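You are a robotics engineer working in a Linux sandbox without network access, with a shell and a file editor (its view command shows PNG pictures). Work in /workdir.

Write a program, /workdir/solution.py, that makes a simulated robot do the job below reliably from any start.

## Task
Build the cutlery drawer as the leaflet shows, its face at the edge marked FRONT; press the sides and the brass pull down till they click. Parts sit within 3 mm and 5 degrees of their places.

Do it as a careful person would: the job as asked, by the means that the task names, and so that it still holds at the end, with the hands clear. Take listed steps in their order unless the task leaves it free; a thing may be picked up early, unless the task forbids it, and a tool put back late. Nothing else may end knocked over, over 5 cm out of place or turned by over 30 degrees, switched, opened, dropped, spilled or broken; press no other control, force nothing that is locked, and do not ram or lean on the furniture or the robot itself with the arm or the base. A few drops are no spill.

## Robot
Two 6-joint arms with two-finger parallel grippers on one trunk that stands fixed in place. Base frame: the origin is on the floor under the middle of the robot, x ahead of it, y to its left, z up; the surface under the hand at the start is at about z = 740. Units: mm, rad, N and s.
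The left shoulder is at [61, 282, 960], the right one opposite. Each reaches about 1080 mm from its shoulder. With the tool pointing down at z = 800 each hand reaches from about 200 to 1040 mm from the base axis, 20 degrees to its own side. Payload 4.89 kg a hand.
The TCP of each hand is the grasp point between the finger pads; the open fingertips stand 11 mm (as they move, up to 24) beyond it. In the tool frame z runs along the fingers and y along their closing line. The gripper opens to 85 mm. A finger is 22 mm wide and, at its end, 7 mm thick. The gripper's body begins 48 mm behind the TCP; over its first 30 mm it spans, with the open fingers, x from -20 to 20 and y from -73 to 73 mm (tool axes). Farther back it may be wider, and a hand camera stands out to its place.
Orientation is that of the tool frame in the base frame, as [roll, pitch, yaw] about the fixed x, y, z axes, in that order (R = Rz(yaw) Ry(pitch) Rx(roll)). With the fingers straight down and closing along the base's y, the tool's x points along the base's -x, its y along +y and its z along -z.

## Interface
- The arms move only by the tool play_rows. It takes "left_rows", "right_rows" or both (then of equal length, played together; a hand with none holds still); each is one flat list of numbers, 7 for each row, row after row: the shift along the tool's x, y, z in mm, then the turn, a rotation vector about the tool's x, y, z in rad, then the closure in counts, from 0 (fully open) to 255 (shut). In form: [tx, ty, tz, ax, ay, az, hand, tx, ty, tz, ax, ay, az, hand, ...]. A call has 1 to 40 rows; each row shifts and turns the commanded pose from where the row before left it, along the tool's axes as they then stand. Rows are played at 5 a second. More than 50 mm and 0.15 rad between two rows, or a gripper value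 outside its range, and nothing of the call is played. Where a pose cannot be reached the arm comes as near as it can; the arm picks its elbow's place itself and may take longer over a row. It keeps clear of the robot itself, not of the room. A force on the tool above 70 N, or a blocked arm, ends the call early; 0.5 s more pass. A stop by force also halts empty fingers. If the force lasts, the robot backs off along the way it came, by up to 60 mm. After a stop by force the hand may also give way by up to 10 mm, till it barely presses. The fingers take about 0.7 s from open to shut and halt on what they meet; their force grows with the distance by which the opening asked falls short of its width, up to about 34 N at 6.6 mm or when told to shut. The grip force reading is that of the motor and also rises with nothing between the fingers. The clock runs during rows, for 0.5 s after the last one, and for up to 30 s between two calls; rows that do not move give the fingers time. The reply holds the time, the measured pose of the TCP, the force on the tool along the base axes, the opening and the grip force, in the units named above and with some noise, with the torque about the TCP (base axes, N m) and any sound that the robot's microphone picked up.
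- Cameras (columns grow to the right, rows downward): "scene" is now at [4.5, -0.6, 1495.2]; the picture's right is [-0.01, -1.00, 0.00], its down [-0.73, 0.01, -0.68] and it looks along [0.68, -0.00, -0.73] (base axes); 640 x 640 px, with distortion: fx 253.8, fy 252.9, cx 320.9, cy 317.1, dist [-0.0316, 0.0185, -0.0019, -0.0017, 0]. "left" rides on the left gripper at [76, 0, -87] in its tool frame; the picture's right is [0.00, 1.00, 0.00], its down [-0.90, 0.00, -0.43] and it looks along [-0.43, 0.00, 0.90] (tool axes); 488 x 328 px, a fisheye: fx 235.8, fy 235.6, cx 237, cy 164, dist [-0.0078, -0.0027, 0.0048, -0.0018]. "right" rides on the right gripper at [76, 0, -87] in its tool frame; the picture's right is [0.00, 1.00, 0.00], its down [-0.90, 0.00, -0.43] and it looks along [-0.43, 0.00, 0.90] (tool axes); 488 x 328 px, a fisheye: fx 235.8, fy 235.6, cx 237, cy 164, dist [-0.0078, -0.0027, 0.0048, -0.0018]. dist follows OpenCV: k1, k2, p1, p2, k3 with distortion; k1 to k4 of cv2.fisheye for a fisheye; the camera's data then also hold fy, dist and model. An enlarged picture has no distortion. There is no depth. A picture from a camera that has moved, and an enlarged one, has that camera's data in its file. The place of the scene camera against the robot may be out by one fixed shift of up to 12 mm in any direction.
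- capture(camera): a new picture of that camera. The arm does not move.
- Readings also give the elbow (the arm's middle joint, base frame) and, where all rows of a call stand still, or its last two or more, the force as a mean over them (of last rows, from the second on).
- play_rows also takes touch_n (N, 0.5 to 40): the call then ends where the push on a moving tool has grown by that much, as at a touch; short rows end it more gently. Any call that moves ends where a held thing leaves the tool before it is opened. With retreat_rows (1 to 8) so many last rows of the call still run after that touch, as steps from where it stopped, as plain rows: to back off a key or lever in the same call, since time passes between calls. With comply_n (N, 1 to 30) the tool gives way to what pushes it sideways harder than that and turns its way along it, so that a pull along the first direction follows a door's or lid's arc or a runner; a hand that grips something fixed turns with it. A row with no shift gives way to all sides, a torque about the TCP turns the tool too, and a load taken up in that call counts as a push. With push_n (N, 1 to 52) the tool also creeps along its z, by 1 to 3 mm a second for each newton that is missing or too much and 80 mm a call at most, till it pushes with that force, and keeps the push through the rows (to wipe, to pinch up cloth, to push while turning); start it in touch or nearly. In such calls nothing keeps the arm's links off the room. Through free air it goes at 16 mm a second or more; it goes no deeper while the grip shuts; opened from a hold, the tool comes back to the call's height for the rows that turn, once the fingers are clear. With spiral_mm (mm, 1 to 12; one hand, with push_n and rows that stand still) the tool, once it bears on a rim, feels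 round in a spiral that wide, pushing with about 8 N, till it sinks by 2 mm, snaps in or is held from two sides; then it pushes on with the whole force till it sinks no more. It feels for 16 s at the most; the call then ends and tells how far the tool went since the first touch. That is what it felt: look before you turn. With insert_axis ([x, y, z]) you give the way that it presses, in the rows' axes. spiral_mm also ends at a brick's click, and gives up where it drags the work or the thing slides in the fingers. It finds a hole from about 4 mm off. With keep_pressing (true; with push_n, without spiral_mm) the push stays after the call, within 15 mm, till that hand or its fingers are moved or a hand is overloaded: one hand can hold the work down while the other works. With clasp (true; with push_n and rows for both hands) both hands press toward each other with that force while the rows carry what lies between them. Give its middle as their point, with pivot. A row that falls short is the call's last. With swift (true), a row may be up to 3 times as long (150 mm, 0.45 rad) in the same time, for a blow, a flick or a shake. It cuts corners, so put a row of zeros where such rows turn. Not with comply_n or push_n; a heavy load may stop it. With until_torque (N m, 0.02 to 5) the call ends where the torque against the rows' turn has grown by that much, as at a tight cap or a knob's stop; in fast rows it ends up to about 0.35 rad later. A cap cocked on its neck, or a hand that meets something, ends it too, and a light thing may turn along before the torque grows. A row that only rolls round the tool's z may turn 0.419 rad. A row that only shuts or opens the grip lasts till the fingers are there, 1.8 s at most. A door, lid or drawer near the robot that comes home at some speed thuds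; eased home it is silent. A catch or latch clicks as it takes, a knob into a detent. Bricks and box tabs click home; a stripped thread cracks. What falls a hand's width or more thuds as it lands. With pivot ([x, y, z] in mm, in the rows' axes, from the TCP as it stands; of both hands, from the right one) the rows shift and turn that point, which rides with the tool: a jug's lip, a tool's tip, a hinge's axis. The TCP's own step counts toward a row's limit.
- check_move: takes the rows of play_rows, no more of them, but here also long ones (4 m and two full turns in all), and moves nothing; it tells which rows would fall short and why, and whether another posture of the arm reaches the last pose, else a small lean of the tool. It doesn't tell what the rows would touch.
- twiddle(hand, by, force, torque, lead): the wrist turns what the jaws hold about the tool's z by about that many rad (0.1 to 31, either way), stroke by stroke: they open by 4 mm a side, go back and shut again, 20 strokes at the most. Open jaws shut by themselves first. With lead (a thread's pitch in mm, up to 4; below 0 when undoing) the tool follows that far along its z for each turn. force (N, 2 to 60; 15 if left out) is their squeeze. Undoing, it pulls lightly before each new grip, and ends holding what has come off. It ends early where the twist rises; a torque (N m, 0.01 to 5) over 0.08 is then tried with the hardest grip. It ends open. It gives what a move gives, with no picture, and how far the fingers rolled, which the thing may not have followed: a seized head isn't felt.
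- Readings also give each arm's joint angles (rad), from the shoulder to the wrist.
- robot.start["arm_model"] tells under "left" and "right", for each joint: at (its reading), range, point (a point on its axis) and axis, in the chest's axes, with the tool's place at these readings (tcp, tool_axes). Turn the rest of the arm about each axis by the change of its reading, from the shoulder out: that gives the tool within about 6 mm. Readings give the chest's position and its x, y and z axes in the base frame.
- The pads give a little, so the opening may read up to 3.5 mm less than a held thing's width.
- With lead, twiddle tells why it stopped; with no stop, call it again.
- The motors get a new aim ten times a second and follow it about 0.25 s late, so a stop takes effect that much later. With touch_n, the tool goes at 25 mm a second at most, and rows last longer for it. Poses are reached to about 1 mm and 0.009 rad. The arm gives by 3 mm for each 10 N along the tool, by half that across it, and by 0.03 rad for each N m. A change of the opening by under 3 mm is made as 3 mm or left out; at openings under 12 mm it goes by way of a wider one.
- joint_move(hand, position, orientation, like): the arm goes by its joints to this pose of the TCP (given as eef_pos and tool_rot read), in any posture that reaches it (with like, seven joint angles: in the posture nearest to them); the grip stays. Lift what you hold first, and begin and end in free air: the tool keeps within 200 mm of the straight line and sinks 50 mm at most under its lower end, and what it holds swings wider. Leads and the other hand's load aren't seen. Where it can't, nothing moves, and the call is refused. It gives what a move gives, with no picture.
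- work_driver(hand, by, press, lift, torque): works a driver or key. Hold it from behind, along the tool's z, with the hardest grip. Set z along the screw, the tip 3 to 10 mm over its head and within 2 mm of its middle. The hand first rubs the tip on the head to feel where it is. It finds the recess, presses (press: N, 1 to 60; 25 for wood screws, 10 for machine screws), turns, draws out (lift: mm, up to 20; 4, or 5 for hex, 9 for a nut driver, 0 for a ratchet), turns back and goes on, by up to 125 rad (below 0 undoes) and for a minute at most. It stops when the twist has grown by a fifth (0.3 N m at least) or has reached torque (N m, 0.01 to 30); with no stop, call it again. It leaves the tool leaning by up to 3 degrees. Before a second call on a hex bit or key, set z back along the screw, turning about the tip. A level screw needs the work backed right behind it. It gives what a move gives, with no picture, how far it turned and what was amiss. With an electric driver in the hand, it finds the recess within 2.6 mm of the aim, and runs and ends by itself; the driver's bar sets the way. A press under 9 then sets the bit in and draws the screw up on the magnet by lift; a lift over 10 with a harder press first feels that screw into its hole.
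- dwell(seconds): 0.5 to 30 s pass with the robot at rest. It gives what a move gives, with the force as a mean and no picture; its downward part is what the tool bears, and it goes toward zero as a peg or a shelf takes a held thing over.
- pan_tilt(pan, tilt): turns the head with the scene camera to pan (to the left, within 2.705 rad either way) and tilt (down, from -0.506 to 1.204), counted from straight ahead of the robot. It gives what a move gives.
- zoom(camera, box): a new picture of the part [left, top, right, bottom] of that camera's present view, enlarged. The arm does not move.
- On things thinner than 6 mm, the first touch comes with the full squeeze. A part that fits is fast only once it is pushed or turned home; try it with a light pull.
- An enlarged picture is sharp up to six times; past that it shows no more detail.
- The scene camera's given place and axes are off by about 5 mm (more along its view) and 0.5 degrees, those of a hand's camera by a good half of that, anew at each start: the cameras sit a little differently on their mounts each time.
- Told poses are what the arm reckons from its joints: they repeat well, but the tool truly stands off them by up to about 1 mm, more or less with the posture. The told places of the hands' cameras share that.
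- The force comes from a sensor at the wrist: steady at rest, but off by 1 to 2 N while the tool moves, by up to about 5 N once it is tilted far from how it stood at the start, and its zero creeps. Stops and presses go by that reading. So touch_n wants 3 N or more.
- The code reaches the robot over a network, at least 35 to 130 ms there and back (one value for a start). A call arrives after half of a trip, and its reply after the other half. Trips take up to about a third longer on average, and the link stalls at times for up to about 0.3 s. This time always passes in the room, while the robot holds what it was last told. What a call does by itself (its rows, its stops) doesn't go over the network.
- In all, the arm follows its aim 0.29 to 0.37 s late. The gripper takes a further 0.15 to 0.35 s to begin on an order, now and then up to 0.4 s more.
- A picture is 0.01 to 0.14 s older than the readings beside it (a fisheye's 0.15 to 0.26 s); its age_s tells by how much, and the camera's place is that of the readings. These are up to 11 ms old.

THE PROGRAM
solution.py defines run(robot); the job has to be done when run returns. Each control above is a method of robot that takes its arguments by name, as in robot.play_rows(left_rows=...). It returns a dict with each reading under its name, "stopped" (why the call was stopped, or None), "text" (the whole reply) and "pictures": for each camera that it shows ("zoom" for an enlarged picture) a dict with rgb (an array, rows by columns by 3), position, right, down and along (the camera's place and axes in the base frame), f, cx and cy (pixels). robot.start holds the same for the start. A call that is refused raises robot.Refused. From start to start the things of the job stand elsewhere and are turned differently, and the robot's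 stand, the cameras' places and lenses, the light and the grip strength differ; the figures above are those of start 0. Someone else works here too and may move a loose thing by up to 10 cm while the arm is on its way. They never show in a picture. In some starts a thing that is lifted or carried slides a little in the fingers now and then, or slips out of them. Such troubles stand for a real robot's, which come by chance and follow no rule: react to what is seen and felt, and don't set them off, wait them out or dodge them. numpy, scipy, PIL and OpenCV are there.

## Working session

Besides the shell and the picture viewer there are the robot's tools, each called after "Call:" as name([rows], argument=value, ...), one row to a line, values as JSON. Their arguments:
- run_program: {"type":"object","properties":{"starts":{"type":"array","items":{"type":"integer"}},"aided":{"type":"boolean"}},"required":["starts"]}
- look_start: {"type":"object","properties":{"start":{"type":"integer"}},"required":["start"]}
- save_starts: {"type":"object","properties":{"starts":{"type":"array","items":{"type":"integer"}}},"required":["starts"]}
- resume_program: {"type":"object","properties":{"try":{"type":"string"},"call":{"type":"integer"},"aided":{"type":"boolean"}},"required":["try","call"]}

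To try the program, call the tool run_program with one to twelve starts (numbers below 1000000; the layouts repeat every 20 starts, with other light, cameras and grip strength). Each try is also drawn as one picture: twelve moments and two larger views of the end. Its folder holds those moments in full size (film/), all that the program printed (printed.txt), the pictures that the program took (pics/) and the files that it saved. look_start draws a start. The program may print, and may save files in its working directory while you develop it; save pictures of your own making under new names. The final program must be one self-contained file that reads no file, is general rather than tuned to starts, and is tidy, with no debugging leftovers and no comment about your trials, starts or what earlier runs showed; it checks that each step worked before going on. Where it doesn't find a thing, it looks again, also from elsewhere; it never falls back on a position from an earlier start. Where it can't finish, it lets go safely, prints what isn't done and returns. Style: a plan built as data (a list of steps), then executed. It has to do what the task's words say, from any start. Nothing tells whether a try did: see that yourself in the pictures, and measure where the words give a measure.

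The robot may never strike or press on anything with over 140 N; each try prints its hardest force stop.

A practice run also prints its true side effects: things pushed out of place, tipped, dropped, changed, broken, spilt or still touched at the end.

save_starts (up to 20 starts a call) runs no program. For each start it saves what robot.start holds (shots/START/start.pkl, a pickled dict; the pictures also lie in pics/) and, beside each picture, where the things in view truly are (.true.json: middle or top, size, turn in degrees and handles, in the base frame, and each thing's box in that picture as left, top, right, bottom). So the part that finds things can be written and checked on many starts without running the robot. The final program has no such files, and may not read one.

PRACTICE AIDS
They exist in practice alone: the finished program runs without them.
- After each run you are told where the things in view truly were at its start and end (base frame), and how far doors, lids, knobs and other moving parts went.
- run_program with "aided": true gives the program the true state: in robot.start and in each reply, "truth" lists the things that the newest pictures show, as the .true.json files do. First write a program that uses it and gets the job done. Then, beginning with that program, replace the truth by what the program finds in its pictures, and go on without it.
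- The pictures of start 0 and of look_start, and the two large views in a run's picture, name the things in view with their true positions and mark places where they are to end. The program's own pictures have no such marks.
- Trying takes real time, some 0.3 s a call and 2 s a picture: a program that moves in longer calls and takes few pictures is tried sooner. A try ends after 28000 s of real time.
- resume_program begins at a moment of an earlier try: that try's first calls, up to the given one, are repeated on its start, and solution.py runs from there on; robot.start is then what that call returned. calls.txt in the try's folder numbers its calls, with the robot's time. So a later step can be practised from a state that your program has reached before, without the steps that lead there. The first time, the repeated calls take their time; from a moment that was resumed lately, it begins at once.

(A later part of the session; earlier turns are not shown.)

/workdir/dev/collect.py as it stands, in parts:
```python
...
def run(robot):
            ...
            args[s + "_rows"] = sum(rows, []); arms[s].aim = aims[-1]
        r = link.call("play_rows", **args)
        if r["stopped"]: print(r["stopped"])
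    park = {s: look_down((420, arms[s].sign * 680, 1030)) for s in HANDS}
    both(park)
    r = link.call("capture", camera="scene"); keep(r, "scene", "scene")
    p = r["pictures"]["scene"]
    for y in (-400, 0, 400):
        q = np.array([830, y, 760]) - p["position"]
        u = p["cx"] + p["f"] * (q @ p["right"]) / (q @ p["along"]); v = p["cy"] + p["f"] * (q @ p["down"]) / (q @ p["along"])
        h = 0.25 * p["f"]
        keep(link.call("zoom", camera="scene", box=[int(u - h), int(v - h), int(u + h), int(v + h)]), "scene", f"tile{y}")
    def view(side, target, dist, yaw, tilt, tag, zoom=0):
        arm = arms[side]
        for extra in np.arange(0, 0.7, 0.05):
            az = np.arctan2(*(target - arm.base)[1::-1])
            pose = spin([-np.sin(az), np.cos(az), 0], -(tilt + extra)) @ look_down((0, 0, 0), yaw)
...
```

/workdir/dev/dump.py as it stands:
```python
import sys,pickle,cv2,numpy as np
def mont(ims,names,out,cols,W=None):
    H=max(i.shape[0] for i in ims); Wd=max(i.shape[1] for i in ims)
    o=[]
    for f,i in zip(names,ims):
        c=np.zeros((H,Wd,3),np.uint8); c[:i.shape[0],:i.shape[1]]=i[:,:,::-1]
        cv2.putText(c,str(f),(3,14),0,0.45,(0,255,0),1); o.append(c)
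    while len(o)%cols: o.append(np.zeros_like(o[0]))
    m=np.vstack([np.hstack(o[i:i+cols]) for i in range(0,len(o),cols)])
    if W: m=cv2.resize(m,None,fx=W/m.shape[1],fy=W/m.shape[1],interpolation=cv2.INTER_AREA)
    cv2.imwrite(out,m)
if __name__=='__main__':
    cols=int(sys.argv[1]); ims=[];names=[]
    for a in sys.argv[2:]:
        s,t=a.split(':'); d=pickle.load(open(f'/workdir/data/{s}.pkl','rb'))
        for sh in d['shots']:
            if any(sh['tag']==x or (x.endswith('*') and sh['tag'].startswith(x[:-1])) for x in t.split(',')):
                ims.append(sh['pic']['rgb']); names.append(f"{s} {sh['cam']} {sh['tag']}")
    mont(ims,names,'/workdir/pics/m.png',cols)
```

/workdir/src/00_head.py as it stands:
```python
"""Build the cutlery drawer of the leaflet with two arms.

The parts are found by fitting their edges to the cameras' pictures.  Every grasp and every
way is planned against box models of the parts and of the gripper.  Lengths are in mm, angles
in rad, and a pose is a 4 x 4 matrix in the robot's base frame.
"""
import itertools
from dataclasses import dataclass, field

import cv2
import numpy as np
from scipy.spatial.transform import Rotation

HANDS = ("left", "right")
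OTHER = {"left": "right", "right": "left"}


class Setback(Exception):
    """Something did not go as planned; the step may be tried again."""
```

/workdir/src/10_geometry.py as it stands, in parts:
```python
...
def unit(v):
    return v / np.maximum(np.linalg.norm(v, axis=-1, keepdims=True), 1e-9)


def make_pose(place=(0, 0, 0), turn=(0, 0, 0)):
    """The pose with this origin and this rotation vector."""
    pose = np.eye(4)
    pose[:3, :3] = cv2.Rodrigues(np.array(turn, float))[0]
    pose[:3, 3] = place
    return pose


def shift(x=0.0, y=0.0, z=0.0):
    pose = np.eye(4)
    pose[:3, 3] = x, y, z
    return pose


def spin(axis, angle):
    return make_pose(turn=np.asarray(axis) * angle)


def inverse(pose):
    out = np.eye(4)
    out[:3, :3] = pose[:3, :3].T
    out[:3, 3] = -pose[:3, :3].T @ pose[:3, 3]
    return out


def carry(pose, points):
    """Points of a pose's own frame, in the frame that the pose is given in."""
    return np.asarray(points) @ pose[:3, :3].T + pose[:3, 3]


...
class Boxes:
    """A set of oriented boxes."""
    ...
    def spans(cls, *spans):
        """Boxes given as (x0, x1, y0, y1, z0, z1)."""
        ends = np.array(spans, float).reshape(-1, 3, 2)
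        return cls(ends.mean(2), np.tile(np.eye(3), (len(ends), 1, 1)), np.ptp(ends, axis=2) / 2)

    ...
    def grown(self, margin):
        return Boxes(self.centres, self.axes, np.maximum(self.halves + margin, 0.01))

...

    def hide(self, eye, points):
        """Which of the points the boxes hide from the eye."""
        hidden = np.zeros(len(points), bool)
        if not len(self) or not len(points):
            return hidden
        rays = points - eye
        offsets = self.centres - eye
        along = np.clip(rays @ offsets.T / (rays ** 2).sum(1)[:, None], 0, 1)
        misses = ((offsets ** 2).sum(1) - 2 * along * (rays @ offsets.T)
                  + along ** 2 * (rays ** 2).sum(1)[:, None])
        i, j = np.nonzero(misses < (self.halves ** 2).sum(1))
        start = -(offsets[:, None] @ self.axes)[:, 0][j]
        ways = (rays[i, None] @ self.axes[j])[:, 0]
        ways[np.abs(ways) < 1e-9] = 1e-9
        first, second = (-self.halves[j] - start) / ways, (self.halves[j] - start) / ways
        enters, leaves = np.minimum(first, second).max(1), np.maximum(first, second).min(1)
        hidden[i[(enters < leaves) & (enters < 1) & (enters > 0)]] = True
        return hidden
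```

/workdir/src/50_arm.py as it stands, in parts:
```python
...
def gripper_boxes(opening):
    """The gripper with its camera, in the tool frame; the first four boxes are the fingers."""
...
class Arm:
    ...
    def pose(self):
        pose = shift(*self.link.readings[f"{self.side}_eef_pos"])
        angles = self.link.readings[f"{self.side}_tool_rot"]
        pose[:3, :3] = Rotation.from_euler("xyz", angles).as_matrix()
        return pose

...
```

```bash
cd /workdir; python3 - <<'EOF'
import re
s=open('src/10_geometry.py').read()
i=s.index('    def hide(self, eye, points):')
s=s[:i]+'''    def contain(self, points):
        """Which of the points lie inside a box."""
        local = ((points[:, None] - self.centres)[:, :, None] @ self.axes)[:, :, 0]
        return (np.abs(local) < self.halves).all(2).any(1)

    def depths(self, eye, rays):
        """How far each ray, a unit vector from the eye, goes till it meets a box."""
        depths = np.full(len(rays), np.inf)
        offsets = self.centres - eye
        misses = (offsets ** 2).sum(1) - np.maximum(rays @ offsets.T, 0) ** 2
        i, j = np.nonzero(misses < (self.halves ** 2).sum(1))
        start = -(offsets[:, None] @ self.axes)[:, 0][j]
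        ways = (rays[i, None] @ self.axes[j])[:, 0]
        ways[np.abs(ways) < 1e-9] = 1e-9
        first, second = (-self.halves[j] - start) / ways, (self.halves[j] - start) / ways
        enters, leaves = np.minimum(first, second).max(1), np.maximum(first, second).min(1)
        met = (enters < leaves) & (enters > 0)
        np.minimum.at(depths, i[met], enters[met])
        return depths

    def hide(self, eye, points):
        """Which of the points the boxes hide from the eye."""
        return self.depths(eye, unit(points - eye)) < np.linalg.norm(points - eye, axis=1)


'''
open('src/10_geometry.py','w').write(s)
EOF
cat > src/20_shapes.py <<'EOF'
# ---------------------------------------------------------------------------------------------
# The parts.  Each has x along its length, y across it and z up, about its middle.
# ---------------------------------------------------------------------------------------------

HALF_TURN = {"x": spin(X, np.pi), "y": spin(Y, np.pi), "z": spin(Z, np.pi)}


@dataclass
class Edges:
    """Points on a shape's edges; details are those that tell it from its likes."""
    points: np.ndarray
    tangents: np.ndarray
    normals: np.ndarray
    details: np.ndarray

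    def __getitem__(self, which):
        return Edges(*(values[which] for values in vars(self).values()))

    def __add__(self, other):
        return Edges(*map(np.concatenate, zip(vars(self).values(), vars(other).values())))

    def at(self, pose):
        turn = pose[:3, :3].T
        return Edges(carry(pose, self.points), self.tangents @ turn, self.normals @ turn,
                     self.details)


def convex_edges(solid, cuts, spacing):
    """The outer edges of what is left of the solid boxes once the cuts are taken away."""
    boxes = solid + cuts
    points, axes, owners = [], [], []
    for owner, (centre, half) in enumerate(zip(boxes.centres, boxes.halves)):
        for axis, signs in itertools.product(range(3), itertools.product((-1, 1), repeat=2)):
            count = max(int(2 * half[axis] / spacing), 2 * int(half[axis] > 1.2))
            for along in (np.arange(count) + 0.5) / max(count, 1) * 2 - 1:
                points.append(centre + half * np.roll([along, *signs], axis))
                axes.append(np.roll(np.eye(3), -axis, 0))
                owners.append(owner)
    points, axes = np.array(points), np.array(axes)
    sides = np.array(list(itertools.product((-1.0, 1.0), repeat=2)))
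    probes = [points + 0.1 * side @ axes[:, 1:] for side in sides]
    filled = np.array([solid.contain(probe) & ~cuts.contain(probe) for probe in probes]).T
    normals = -sides[filled.argmax(1)][:, :, None] * axes[:, 1:]
    return Edges(points, axes[:, 0], normals, np.array(owners) > 0)[filled.sum(1) == 1]


def round_edge(centre, radius, normal):
    """The rim of a hole or of a dowel's end."""
    angles = np.linspace(0, 2 * np.pi, 12, endpoint=False)
    outward = np.c_[np.cos(angles), np.sin(angles), 0 * angles]
    return Edges(centre + radius * outward, np.cross(Z, outward), np.tile(normal, (12, 2, 1)),
                 np.ones(12, bool))


class Shape:
    """A kind of part: its colour, its solid boxes, its edges and the turns that leave it alike."""

    def __init__(self, colour, size, solid=None, cuts=(), alike="", spacing=4.0):
        self.colour, self.half = colour, np.array(size) / 2
        self.hull = Boxes(np.zeros(3), np.eye(3), self.half)
        self.boxes = self.hull if solid is None else Boxes.spans(*solid)
        self.edges = convex_edges(self.boxes, Boxes.spans(*cuts), spacing)
        self.symmetries = [np.eye(4)] + [HALF_TURN[axis] for axis in alike]


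def grooves(size, side, places, width, depth):
    _, y, z = np.array(size) / 2
    return [(x - width / 2, x + width / 2, side * y, side * (y - depth), -z, z) for x in places]


def board(colour, size, front_grooves=(), back_grooves=(), alike="y"):
    """A board whose corners are tapered to lead it into its grooves."""
    cuts = grooves(size, -1, front_grooves, 8.6, 4) + grooves(size, 1, back_grooves, 8.6, 4)
    shape = Shape(colour, size, cuts=cuts, alike=alike, spacing=3.0)
    points = shape.edges.points
    inside = shape.half - np.abs(points)
    near_end, near_top = np.clip(1 - inside[:, 0] / 10, 0, 1), np.clip(1 - inside[:, 2] / 8, 0, 1)
    points[:, 0] -= np.sign(points[:, 0]) * 2.0 * near_end * near_top
    points[:, 1] *= 1 - 1.4 / shape.half[1] * near_end * near_top
    return shape


def side_shape(inner_face):
    size = (270, 14, 68)
    dowels = [(x - 3.5, x + 3.5, -3.5, 3.5, -43, -34) for x in (-100, 100)]
    return Shape("pine", size, [(-135, 135, -7, 7, -34, 34), *dowels],
                 grooves(size, inner_face, (-123, 58, 123), 12.6, 5), spacing=3.0)


def bottom_shape():
    shape = Shape("pine", (260, 270, 12), alike="z")
    for x, y in itertools.product((-123, 123), (-100, 100)):
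        shape.edges += round_edge((x, y, 6), 4.3, Z)
    return shape


def face_shape():
    hooks = [(side * 95, side * 115, *span) for side in (-1, 1)
             for span in ((9.5, 32.5, 29.5, 31.5), (29, 32.5, 9.5, 29.5))]
    return Shape("white", (290, 19, 95), [(-145, 145, -9.5, 9.5, -47.5, 47.5), *hooks],
                 [(-26, 26, -9.5, 9.5, 44.5, 47.5)], spacing=3.0)


def till_shape():
    walls = [(-114, 114, side * 23, side * 28, -11, 11) for side in (-1, 1)]
    walls += [(x - 3, x + 3, -28, 28, -11, 11) for x in (-111, 0, 111)]
    return Shape("pine", (228, 56, 22), [(-114, 114, -28, 28, -11, -7), *walls], alike="z")


def pull_shape():
    legs = [(-25, 25, y - 1.5, y + 1.5, -8, 8) for y in (-19.5, -3, 19.5)]
    return Shape("brass", (50, 42, 16), [(-25, 25, -21, 21, 5, 8), *legs],
                 [(-25, 25, -4.9, -4.1, 7.6, 8)], spacing=2.0)


LONG_SLOTS, SHORT_SLOTS = (-58, 0, 58), (-38.7, 38.7)
SHAPES = {
    "bottom": bottom_shape(),
    "left side": side_shape(-1),
    "right side": side_shape(1),
    "inner front": board("pine", (241.4, 12, 68), back_grooves=LONG_SLOTS),
    "back": board("pine", (241.4, 12, 68), front_grooves=SHORT_SLOTS),
    "cross divider": board("walnut", (241.4, 12, 45), LONG_SLOTS, SHORT_SLOTS),
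    "long divider": board("walnut", (176.4, 8, 45), alike="xyz"),
    "short divider": board("walnut", (60.4, 8, 45), alike="xyz"),
    "face": face_shape(),
    "pull": pull_shape(),
    "till": till_shape(),
}


EOF
cat > dev/common.py <<'EOF'
import sys,pickle,glob,time,cv2,numpy as np
sys.path.insert(0,'/workdir/dev')
for f in sorted(glob.glob('/workdir/src/[0-9]*.py')): exec(compile(open(f).read(),f,'exec'))
from dump import mont
NAMES={'drawer bottom':'bottom','drawer back':'back','drawer face':'face','top till':'till','left drawer side':'left side','right drawer side':'right side','edge pull':'pull'}
def true_parts(truth):
    out=[]
    for t in truth:
        n=NAMES.get(t['name'],t['name'])
        if n not in SHAPES: continue
        P=shift(*t['centre'])@spin(Z,np.radians(t['yaw']))
        if 'side' in n: P=P@spin(Z,np.pi/2)@shift(z=4.5)
        if n=='face': P=P@shift(y=-11.5,z=0.5)
        if n.endswith('divider'): P[2,3]=round(P[2,3]-0.5)+0.5 if abs(P[2,3]-746)>1 else P[2,3]
        if n.endswith('divider') and abs(t['foot_top_z'][1]-t['foot_top_z'][0]-45)<0.6: P[2,3]=t['foot_top_z'][0]+22.5
        if n=='cross divider' and t.get('tilt',0)>60: P=P@spin(X,np.pi/2)
        out.append((n,P,t))
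    return out
def load(s): return pickle.load(open(f'/workdir/data/{s}.pkl','rb'))
EOF
python3 - <<'EOF'
exec(open('/workdir/dev/common.py').read())
for n,s in SHAPES.items(): print(n,len(s.edges.points),s.edges.details.sum())
for s in (26,34): print([t for t in load(s)['truth'] if 'cross' in t['name']])
EOF
```

```text
bottom 588 48
left side 660 220
right side 660 220
inner front 576 168
back 524 112
cross divider 578 210
long divider 300 0
short divider 148 0
face 694 198
pull 496 362
till 670 520
[{'name': 'cross divider', 'centre': [616.0, -174.0, 772.0], 'size': [241.0, 12.0, 45.0], 'yaw': -145.0, 'tilt': 5, 'foot_top_z': [740.0, 804.0]}]
[{'name': 'cross divider', 'centre': [611.0, -333.0, 746.0], 'size': [241.0, 12.0, 45.0], 'yaw': 103.0, 'tilt': 90, 'foot_top_z': [740.0, 752.0]}]
```

```bash
cd /workdir; python3 - <<'EOF'
s=open('src/20_shapes.py').read()
s=s.replace('''    """Points on a shape's edges; details are those that tell it from its likes."""''','''    """Points on a shape's edges.  The normals of the two faces that meet there are as long as
    these faces are wide.  Details are the edges that tell the shape from its likes."""''')
s=s.replace('''    points, axes = np.array(points), np.array(axes)
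''','''    points, axes, owners = np.array(points), np.array(axes), np.array(owners)
''')
s=s.replace('''    normals = -sides[filled.argmax(1)][:, :, None] * axes[:, 1:]
    return Edges(points, axes[:, 0], normals, np.array(owners) > 0)[filled.sum(1) == 1]''','''    widths = np.maximum(2 * axes[:, [2, 1]] @ boxes.halves[owners][..., None], 4)
    normals = -sides[filled.argmax(1)][:, :, None] * axes[:, 1:] * widths
    return Edges(points, axes[:, 0], normals, owners > 0)[filled.sum(1) == 1]''')
s=s.replace('''def round_edge(centre, radius, normal):
    """The rim of a hole or of a dowel's end."""''','''def hole_rim(centre, radius):''')
s=s.replace('''    return Edges(centre + radius * outward, np.cross(Z, outward), np.tile(normal, (12, 2, 1)),
                 np.ones(12, bool))''','''    return Edges(centre + radius * outward, np.cross(Z, outward),
                 np.tile(2 * radius * Z, (12, 2, 1)), np.ones(12, bool))''')
s=s.replace("round_edge((x, y, 6), 4.3, Z)","hole_rim((x, y, 6), 4.3)")
open('src/20_shapes.py','w').write(s)
EOF
cat > src/30_pictures.py <<'EOF'
# ---------------------------------------------------------------------------------------------
# Pictures, and the fit of shapes to them
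# ---------------------------------------------------------------------------------------------

class Estimate:
    """A pose that is being measured: a prior, and a shift and turn about a pivot's axes whose
    expected sizes are the spread."""

    def __init__(self, prior, spread, pivot=None):
        self.prior, self.spread = prior, np.array(spread, float)
        self.pivot = shift(*prior[:3, 3]) if pivot is None else pivot
        self.change = np.zeros(6)

    @property
    def pose(self):
        step = make_pose(self.change[:3], self.change[3:])
        return self.pivot @ step @ inverse(self.pivot) @ self.prior


class Picture:
    """A picture with its camera; the mount corrects the camera's told pose."""

    def __init__(self, data, mount, grippers):
        self.rgb, self.mount, self.grippers = data["rgb"], mount, grippers
        self.told = np.eye(4)
        self.told[:3] = np.column_stack([data[k] for k in ("right", "down", "along", "position")])
        self.focal = np.array([data["f"], data.get("fy", data["f"])])
        self.centre = np.array([data["cx"], data["cy"]])
        self.fisheye = data["dist"] if data.get("model") == "fisheye" else None
        self.size = np.array(self.rgb.shape[1::-1])

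    @property
    def pose(self):
        return self.told @ self.mount.pose

    @property
    def eye(self):
        return self.pose[:3, 3]

    def project(self, points):
        local = carry(inverse(self.pose), points)
        if self.fisheye is None:
            return self.centre + self.focal * local[..., :2] / np.maximum(local[..., 2:], 1.0)
        radius = np.hypot(local[..., :1], local[..., 1:2]) + 1e-9
        angle = np.arctan2(radius, local[..., 2:])
        bent = angle * np.polyval([*self.fisheye[::-1], 1], np.minimum(angle, 1.3) ** 2)
        return self.centre + self.focal * local[..., :2] * bent / radius

    def rays(self, pixels):
        flat = (pixels - self.centre) / self.focal
        depth = np.ones(flat.shape[:-1] + (1,))
        if self.fisheye is not None:
            angle = np.linalg.norm(flat, axis=-1, keepdims=True) + 1e-9
            depth = angle / np.tan(angle)
        return unit(np.concatenate([flat, depth], -1)) @ self.pose[:3, :3].T

    def shows(self, pixels, margin=4):
        inside = ((pixels > margin) & (pixels < self.size - 1 - margin)).all(-1)
        if self.fisheye is None:
            return inside
        return inside & (((pixels - self.centre) ** 2).sum(-1) < (self.focal[0] - margin) ** 2)

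    def scale(self, points):
        """Pixels for each mm at these points."""
        local = carry(inverse(self.pose), points)
        distance = local[..., 2] if self.fisheye is None else np.linalg.norm(local, axis=-1)
        return self.focal[0] / np.maximum(distance, 20.0)

    @staticmethod
    def sample(image, pixels):
        """The image at rows of pixels."""
        return cv2.remap(image, pixels.astype(np.float32), None, cv2.INTER_LINEAR,
                         borderMode=cv2.BORDER_REPLICATE)

    @cached_property
    def smooth(self):
        return cv2.GaussianBlur(self.rgb.astype(np.float32), (0, 0), 0.8)

    @cached_property
    def slopes(self):
        """The structure tensor (xx, xy, yy) of the colours, and the brightness."""
        dx, dy = (cv2.Sobel(self.smooth, -1, *order, scale=1 / 8) for order in ((1, 0), (0, 1)))
        return np.dstack([(dx * dx).mean(2), (dx * dy).mean(2), (dy * dy).mean(2),
                          self.smooth.mean(2)])

    def visible(self, edges, blockers):
        """The edge points that this picture should show."""
        toward = unit(self.eye - edges.points)
        widths = (edges.normals @ toward[..., None]).max((1, 2)) * self.scale(edges.points)
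        end_on = np.abs((edges.tangents * toward).sum(1)) > 0.97
        edges = edges[(widths > 2.5) & ~end_on & self.shows(self.project(edges.points))]
        nearer = edges.points + 1.5 * unit(self.eye - edges.points)
        return edges[~(blockers + self.grippers).hide(self.eye, nearer)]

    def match(self, edges, reach):
        """Look across each edge point, as far as the reach, for the picture's own edge.

        Gives the direction across, how far along it that edge lies in pixels, and how clear
        it is, from 0 to 1."""
        pixels = self.project(edges.points)
        along = unit(self.project(edges.points + edges.tangents) - pixels)
        across = np.c_[-along[:, 1], along[:, 0]]
        limit = np.clip(reach * self.scale(edges.points), 1.5, 40)[:, None]
        steps = np.arange(-np.ceil(limit.max()) - 1, np.ceil(limit.max()) + 2)
        line = pixels[:, None] + steps[:, None] * across[:, None]
        xx, xy, yy, brightness = np.moveaxis(
            sum(self.sample(self.slopes, line + k * along[:, None]) for k in (-1, 0, 1)) / 3, 2, 0)
        nx, ny = across[:, :1], across[:, 1:]
        crossing = xx * nx * nx + 2 * xy * nx * ny + yy * ny * ny
        strength = np.sqrt(np.maximum(crossing - 2 * (xx + yy - crossing), 0))
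        before, here, after = strength[:, :-2], strength[:, 1:-1], strength[:, 2:]
        contrast = here / (brightness[:, 1:-1] + 40)
        clarity = np.clip((contrast - 0.004) / 0.012, 0, 1)
        clarity *= (here >= before) & (here > after) & (np.abs(steps[1:-1]) <= limit + 0.5)
        best = (clarity * contrast ** 0.5 * np.exp(-1.5 * (steps[1:-1] / limit) ** 2)).argmax(1)
        before, here, after, clarity = (values[np.arange(len(best)), best]
                                        for values in (before, here, after, clarity))
        fraction = 0.5 * (after - before) / np.maximum(2 * here - before - after, 1e-6)
        return across, steps[1:-1][best] + np.clip(fraction, -0.5, 0.5), clarity


@dataclass
class Sighting:
    """A shape that is to be fitted to a picture, with the boxes that may hide it."""
    picture: Picture
    shape: Shape
    estimate: Estimate
    blockers: Boxes

    def visible(self):
        """The edge points to look for, in the shape's own frame."""
        pose = self.estimate.pose
        own = self.shape.boxes.grown(-1.2).at(pose)
        return self.picture.visible(self.shape.edges.at(pose), self.blockers + own).at(inverse(pose))

    def support(self):
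        """The visible edge points, and how well the picture bears out each one."""
        edges = self.visible().at(self.estimate.pose)
        if not len(edges.points):
            return edges, np.zeros(0)
        _, offsets, clarity = self.picture.match(edges, 1.0)
        allowed = np.hypot(0.8, 0.45 * self.picture.scale(edges.points))
        return edges, clarity * np.exp(-0.5 * (offsets / allowed) ** 2)

    def equations(self, edges, reach, unknowns):
        """Weighted rows and right sides of the linear system that moves edges onto edges."""
        picture = self.picture
        edges = edges.at(self.estimate.pose)
        across, offsets, clarity = picture.match(edges, reach)
        pixels, scale = picture.project(edges.points), picture.scale(edges.points)
        slope = np.column_stack([((picture.project(edges.points + 0.1 * axis) - pixels)
                                  * across).sum(1) * 10 for axis in np.eye(3)])
        rows = np.zeros((len(offsets), 6 * len(unknowns)))
        for estimate, pivot, sign in ((self.estimate, self.estimate.pivot, 1),
                                      (picture.mount, picture.told, -1)):
            if estimate in unknowns:
                local = slope @ pivot[:3, :3]
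                lever = carry(inverse(pivot), edges.points) - estimate.change[:3]
                first = 6 * unknowns.index(estimate)
                rows[:, first:first + 6] = sign * np.c_[local, np.cross(lever, local)]
        tolerance = np.hypot(0.5, 0.35 * reach * scale)
        weights = np.sqrt(clarity) / (1 + (offsets / tolerance) ** 2) / np.hypot(1.0, 0.6 * scale)
        return rows * weights[:, None], offsets * weights


def fit(sightings, unknowns, reaches=(3.0, 1.5, 0.8)):
    """Adjust the unknown estimates till the shapes' edges lie on those of the pictures.

    Returns how far each unknown's six numbers may still be off."""
    firmness = 1 / np.concatenate([estimate.spread for estimate in unknowns]) ** 2
    for reach in reaches:
        seen = [(sighting, sighting.visible()) for sighting in sightings]
        for _ in range(3):
            matrix = np.diag(firmness)
            side = -firmness * np.concatenate([estimate.change for estimate in unknowns])
            for sighting, edges in seen:
                if len(edges.points):
                    rows, offsets = sighting.equations(edges, reach, unknowns)
                    matrix += rows.T @ rows
                    side += rows.T @ offsets
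            for estimate, step in zip(unknowns, np.linalg.solve(matrix, side).reshape(-1, 6)):
                estimate.change = estimate.change + step
    return np.sqrt(np.diag(np.linalg.inv(matrix))).reshape(-1, 6)


EOF
sed -i 's/^from dataclasses import dataclass, field/from dataclasses import dataclass, field\nfrom functools import cached_property/' src/00_head.py
cat >> dev/common.py <<'EOF'
def draw(sightings,up=1,img=None):
    pic=sightings[0].picture
    im=cv2.resize(np.ascontiguousarray(pic.rgb),None,fx=up,fy=up,interpolation=cv2.INTER_CUBIC) if img is None else img
    for s in sightings:
        e,sup=s.support()
        for p,v in zip(s.picture.project(e.points),sup):
            cv2.circle(im,tuple(np.round(((p+0.5)*up-0.5)*16).astype(int)),12,(int(255*(1-v)),int(255*v),0),-1,cv2.LINE_AA,4)
    return im
def sumboxes(l):
    o=Boxes()
    for b in l: o=o+b
    return o
def pics_of(d,mounts):
    out=[]
    for sh in d['shots']:
        g=sumboxes([gripper_boxes(85)[:13].grown(2).at(sh['tools'][h]) for h in HANDS])
        p=Picture(sh['pic'],mounts[sh['cam']],g); p.tag=sh['tag']; p.cam=sh['cam']; out.append(p)
    return out
def new_mounts():
    m={h:Estimate(np.eye(4),[2.5,2.5,3.5,.006,.006,.006]) for h in HANDS}
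    m['scene']=Estimate(np.eye(4),[10,10,12,.01,.01,.01]); return m
EOF
cat > dev/t_cal.py <<'EOF'
exec(open('/workdir/dev/common.py').read())
np.set_printoptions(precision=2,suppress=True,linewidth=200)
for s in map(int,sys.argv[1:]):
    d=load(s); m=new_mounts(); pics=pics_of(d,m); parts=true_parts(d['truth'])
    B=[P for n,P,t in parts if n=='bottom'][0]
    others=sumboxes([SHAPES[n].boxes.grown(3).at(P) for n,P,t in parts if n!='bottom'])
    e=Estimate(B,[10,10,0.3,.001,.001,.05])
    S=[Sighting(p,SHAPES['bottom'],e,others) for p in pics if p.tag.startswith('bottom')]
    t=time.time(); sd=fit(S,[e,m['left'],m['right']],(8,4,2,1)); t=time.time()-t
    k=np.array([1,1,1,1e3,1e3,1e3])
    print(s,'t %.2f'%t,'B',e.change*k,'L',m['left'].change*k,'R',m['right'].change*k)
    if len(sys.argv)<4:
        print('sd',sd*k)
        for x in S:
            e2=Estimate(e.pose,[3,3,3,.01,.01,.01]); fit([Sighting(x.picture,x.shape,e2,others)],[e2],(1.5,1))
            print(x.picture.cam,x.picture.tag,'%.2f'%x.support()[1].mean(),e2.change*k)
mont([draw([x],1) for x in S],[x.picture.tag for x in S],'/workdir/pics/m.png',3)
EOF
python3 dev/t_cal.py 20 23
```

```text
20 t 0.22 B [ 0.86  0.21 -0.05 -0.06  0.06 -5.43] L [-0.14  1.06 -2.36  3.93  0.16 -0.62] R [ 2.19  0.13 -3.49 -6.11  2.66  3.25]
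sd [[0.09 0.1  0.3  0.85 0.85 3.91]
 [0.79 0.63 0.32 1.74 2.36 3.73]
 [0.81 0.63 0.32 1.74 2.38 3.74]]
left bottom0 0.98 [-0.15  0.1   0.05  0.12  0.61  0.4 ]
left bottom1 0.98 [-0.1   0.03 -0.19 -1.63 -0.58  0.25]
left bottom2 0.97 [ 0.11  0.06  0.02  1.06 -1.05 -0.44]
right bottom0 0.97 [-0.31  0.04  0.31  3.17  2.05  0.84]
right bottom1 0.98 [-0.04 -0.07 -0.24  0.43 -2.09 -0.62]
right bottom2 0.96 [ 0.29 -0.15  0.07 -1.01  1.29  0.8 ]
23 t 0.23 B [-1.08 -0.27  0.    0.29 -0.33  0.84] L [ 0.05 -0.98 -2.53 -3.02  1.56  2.59] R [ 0.93  2.76 -3.38 -2.63 -3.86 -2.42]
sd [[0.11 0.12 0.3  0.87 0.87 3.86]
 [0.77 0.65 0.32 1.81 2.33 3.63]
 [0.85 0.72 0.34 1.97 2.5  3.72]]
left bottom0 0.95 [-0.01 -0.36  0.04  0.75  0.55  0.12]
left bottom1 0.95 [ 0.22 -0.18  0.3   1.61 -2.78  0.59]
left bottom2 0.95 [-0.21 -0.18 -0.2   0.74  1.9  -0.94]
right bottom0 0.93 [ 0.02  0.39 -0.13 -0.85 -0.57 -0.53]
right bottom1 0.73 [ 0.73  1.46 -0.29 -4.19 -0.49 -1.77]
right bottom2 0.95 [-0.23  0.22 -0.37 -2.37  0.93 -0.1 ]
```

View /workdir/pics/m.png

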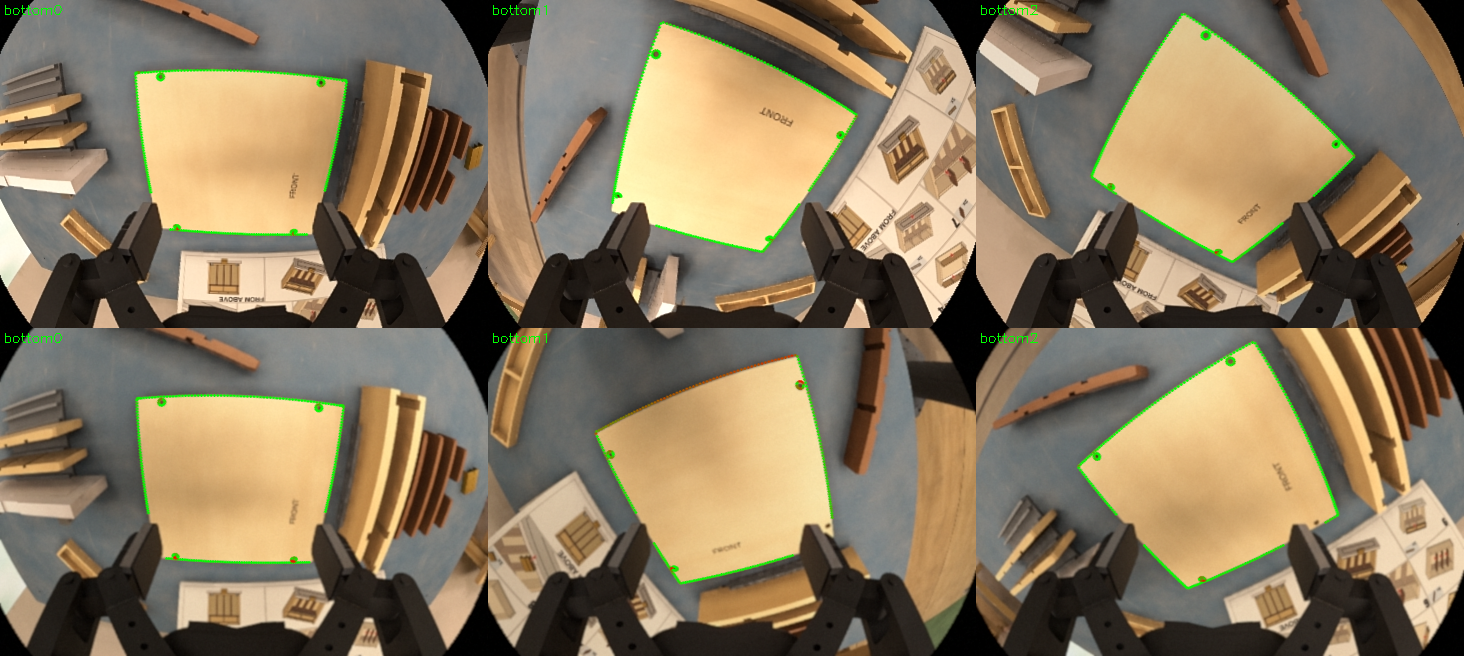

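```bash
cd /workdir; python3 dev/t_cal.py $(seq 20 39) | cut -c1-170
```

```text
20 t 0.20 B [ 0.86  0.21 -0.05 -0.06  0.06 -5.43] L [-0.14  1.06 -2.36  3.93  0.16 -0.62] R [ 2.19  0.13 -3.49 -6.11  2.66  3.25]
21 t 0.20 B [ 1.16 -0.24  0.05 -0.25  0.55 -3.97] L [ 1.6   1.14  2.32 -5.07 -3.56  1.94] R [ 0.96 -0.06  4.54  3.68 -0.75  0.3 ]
22 t 0.19 B [ 0.37  0.63 -0.    0.26 -0.27 -2.13] L [-0.28  1.42  4.26  2.42 -1.56 -0.74] R [-1.13  1.96 -1.35  1.85  0.77  0.09]
23 t 0.19 B [-1.08 -0.27  0.    0.29 -0.33  0.84] L [ 0.05 -0.98 -2.53 -3.02  1.56  2.59] R [ 0.93  2.76 -3.38 -2.63 -3.86 -2.42]
24 t 0.20 B [ 0.77 -0.08  0.07 -0.22 -0.08 -0.23] L [ 1.74  0.8   6.01 -1.96  6.5   0.52] R [-0.51  1.86 -5.31 -3.9   2.31  4.04]
25 t 0.19 B [-0.69  0.16  0.01  0.23  0.04  3.43] L [1.42 1.5  5.58 1.83 2.57 0.67] R [-0.03 -0.88 -3.92 -0.93  5.67  0.39]
26 t 0.20 B [-1.75  0.41  0.05  0.43  0.66 -0.57] L [ 1.44 -2.3   2.57 -7.18  2.95 -5.1 ] R [-0.03 -1.27  1.67  4.27 -1.82  5.  ]
27 t 0.19 B [ 0.5   0.06 -0.04  0.15 -0.12  4.21] L [-1.05  0.67  0.63  0.69 -2.9   3.47] R [ 1.26  0.99 -5.7  -0.71  1.59 -3.22]
28 t 0.20 B [ 0.78 -0.46  0.03 -0.46  0.19 -7.8 ] L [ 0.11 -3.08 -1.27 -1.49  0.06 -5.12] R [ 0.49 -1.43  1.97 -0.49  4.55  2.58]
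29 t 0.20 B [-0.39  0.05  0.04  0.59  0.    3.58] L [ 2.08  2.27  6.97 -4.71  2.16  1.67] R [ 1.39 -1.32 -0.19  1.31 -1.7   0.34]
30 t 0.23 B [ 1.08  0.43 -0.02  0.19  0.49 -8.98] L [ 1.29  1.53  0.54 -0.59  1.08 -1.46] R [ 0.85  1.14 -1.33 -0.99  5.2   0.79]
31 t 0.21 B [-0.03  0.83 -0.07 -0.47  0.33  6.87] L [-0.81  0.38 -6.19 -5.7   2.52  3.63] R [-0.31  2.49 -2.36 -8.24  2.53 -3.17]
32 t 0.19 B [-0.42 -0.3  -0.04  0.06 -0.7  -1.41] L [ 1.09  1.4  -2.73 -1.1   4.85  4.  ] R [ 0.11  3.61  1.49 -9.12 -1.44 -3.86]
33 t 0.19 B [-0.32 -0.2   0.03  0.46  0.09 -9.99] L [ 1.92 -0.86  0.78  1.06  1.65 -0.54] R [-0.43 -0.26  3.69 -3.07 -1.14 -3.58]
34 t 0.19 B [ 0.18 -0.21  0.01  0.17  0.2   4.34] L [ 0.64 -0.9  -3.29 -0.4   3.9  -5.13] R [ 1.41 -0.33  3.61 -3.09  0.09  4.56]
35 t 0.19 B [ 0.31 -0.01 -0.05 -0.28  0.28  6.57] L [-2.34  1.86 -2.12 -2.49 -0.52  2.89] R [-1.15  0.86 -2.3  -1.6   4.98 -1.62]
36 t 0.18 B [ 1.17  0.64  0.01 -0.12  0.54  9.65] L [-0.34  0.06  2.76  1.62  1.76  3.19] R [-0.25  2.04  1.95  0.21  1.04 -2.28]
37 t 0.19 B [-0.25 -0.48  0.01 -0.31  0.56  6.1 ] L [ 0.18 -2.84 -1.85  0.73 -0.52  0.67] R [-2.11  0.77  1.23 -3.95  1.24  1.84]
38 t 0.19 B [-0.97 -0.05 -0.03 -0.44 -0.35 -1.96] L [ 0.81 -1.25 -5.28 -0.67  4.69  1.5 ] R [ 0.69  0.65 -0.34 -2.76  9.32 -0.12]
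39 t 0.18 B [ 0.05 -0.24 -0.08 -0.05 -0.67  5.14] L [ 0.96  0.86 -2.35  5.02 -0.8   1.23] R [ 2.17  3.34 -5.85 -2.43  0.15 -1.18]
```

```bash
cd /workdir; sed -i 's/self.centre = np.array(\[data\["cx"\], data\["cy"\]\])/self.centre = np.array([data["cx"], data["cy"]]) - 0.5/' src/30_pictures.py
sed -i 's/\[2.5,2.5,3.5,.006,.006,.006\]/[1.8,1.8,4.5,.004,.004,.004]/' dev/common.py
cat >> dev/common.py <<'EOF'
def calibrated(s):
    d=load(s); m=new_mounts(); pics=pics_of(d,m); parts=true_parts(d['truth'])
    B=[P for n,P,t in parts if n=='bottom'][0]
    others=sumboxes([SHAPES[n].boxes.grown(3).at(P) for n,P,t in parts if n!='bottom'])
    e=Estimate(B,[10,10,0.3,.001,.001,.05])
    S=[Sighting(p,SHAPES['bottom'],e,others) for p in pics if p.tag.startswith('bottom')]
    fit(S,[e,m['left'],m['right']],(8,4,2,1))
    S=[Sighting(p,SHAPES['bottom'],e,others) for p in pics if p.tag.startswith('tile')]
    fit(S,[m['scene']],(30,15,8,4,2,1))
    parts=[(n,e.pose if n=='bottom' else P,t) for n,P,t in parts]
    return d,m,pics,parts
K6=np.array([1,1,1,1e3,1e3,1e3])
np.set_printoptions(precision=2,suppress=True,linewidth=200)
EOF
cat > dev/t_shape.py <<'EOF'
exec(open('/workdir/dev/common.py').read())
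ims=[];nm=[]
for a in sys.argv[1:]:
    s,tag,names=a.split(':'); d,m,pics,parts=calibrated(int(s))
    p=[p for p in pics if p.tag==tag][0]; S=[]
    for i,(n,P,t) in enumerate(parts):
        if not any(k in n for k in names.split(',')): continue
        others=sumboxes([SHAPES[n2].boxes.grown(1).at(P2) for j,(n2,P2,_) in enumerate(parts) if j!=i])
        e=Estimate(P,[3,3,1,.01,.01,.03]); x=Sighting(p,SHAPES[n],e,others); sd=fit([x],[e]); S.append(x)
        print(s,n,e.change*K6,'%.2f'%x.support()[1].mean())
    ims.append(draw(S,1.5 if p.size[0]<600 else 1.15)); nm.append(a)
mont(ims,nm,'/workdir/pics/m.png',3)
EOF
python3 dev/t_shape.py '21:edge pull_z:pull' '37:edge pull_z:pull' '22:dividers_z:divider' '36:boards2_z:face,back,inner,cross,till' '20:tile-400:face,back,inner,till' '26:tile400:side,divider,pull'
```

```text
21 pull [  0.46   0.6    1.07   1.51  -3.8  -12.78] 0.80
37 pull [-0.54 -0.3   0.95 -3.86 -7.18 -1.77] 0.77
22 cross divider [0. 0. 0. 0. 0. 0.] nan
22 long divider [ 0.26  0.61  0.07  5.08  3.57 -0.02] 0.96
22 long divider [ 0.3   0.4  -0.07 -0.08  2.8   0.62] 0.97
22 long divider [ 0.3   0.46 -0.01  5.76  2.73  1.37] 0.96
22 short divider [ 0.38  0.31 -0.23 -0.3   0.92  4.57] 0.69
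22 short divider [ 0.11  0.28 -0.08  0.01  1.75  7.29] 0.66
36 inner front [ 0.46 -0.45  0.76 -2.57  3.81  0.77] 0.85
36 back [-0.3  -0.5   1.09 -2.95 16.94  1.29] 0.76
36 cross divider [ 0.36  0.71 -0.26  0.68  6.52  0.43] 0.81
36 face [-0.1   0.68  0.24 -2.36 -3.22  1.05] 0.89
36 till [ 0.85  1.33 -0.41 -1.43 -4.67  9.73] 0.97
20 inner front [ 1.99 -0.57  0.13  2.43  1.47  6.23] 0.83
20 back [ 2.06 -0.45  0.14  0.76 -0.88  4.48] 0.91
20 face [ 1.4  -0.16  0.26 -0.26 -0.89  3.29] 0.89
20 till [ 2.15  1.21 -0.01  1.8  -1.73  1.69] 0.83
26 cross divider [0. 0. 0. 0. 0. 0.] nan
26 long divider [-0.33 -0.08 -0.04  1.02  1.08  0.58] 0.71
26 long divider [-0.38 -0.03 -0.05  1.03  0.86  0.46] 0.72
26 long divider [-0.3  -0.   -0.03  0.76  1.38  0.71] 0.72
26 short divider [-0.29  0.06 -0.01  0.9   0.72  0.27] 0.72
26 short divider [-0.38  0.05 -0.04  0.89  0.82  2.96] 0.68
26 left side [ 0.07  0.22  0.08  8.04 -1.53  0.25] 0.85
26 right side [0. 0. 0. 0. 0. 0.] nan
26 pull [ -1.27   0.28   0.05   3.46 -16.32  -1.92] 0.84/workdir/dev/t_shape.py:10: RuntimeWarning: Mean of empty slice.
  print(s,n,e.change*K6,'%.2f'%x.support()[1].mean())
numpy/_core/_methods.py:144: RuntimeWarning: invalid value encountered in scalar divide
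  ret = ret.dtype.type(ret / rcount)
```

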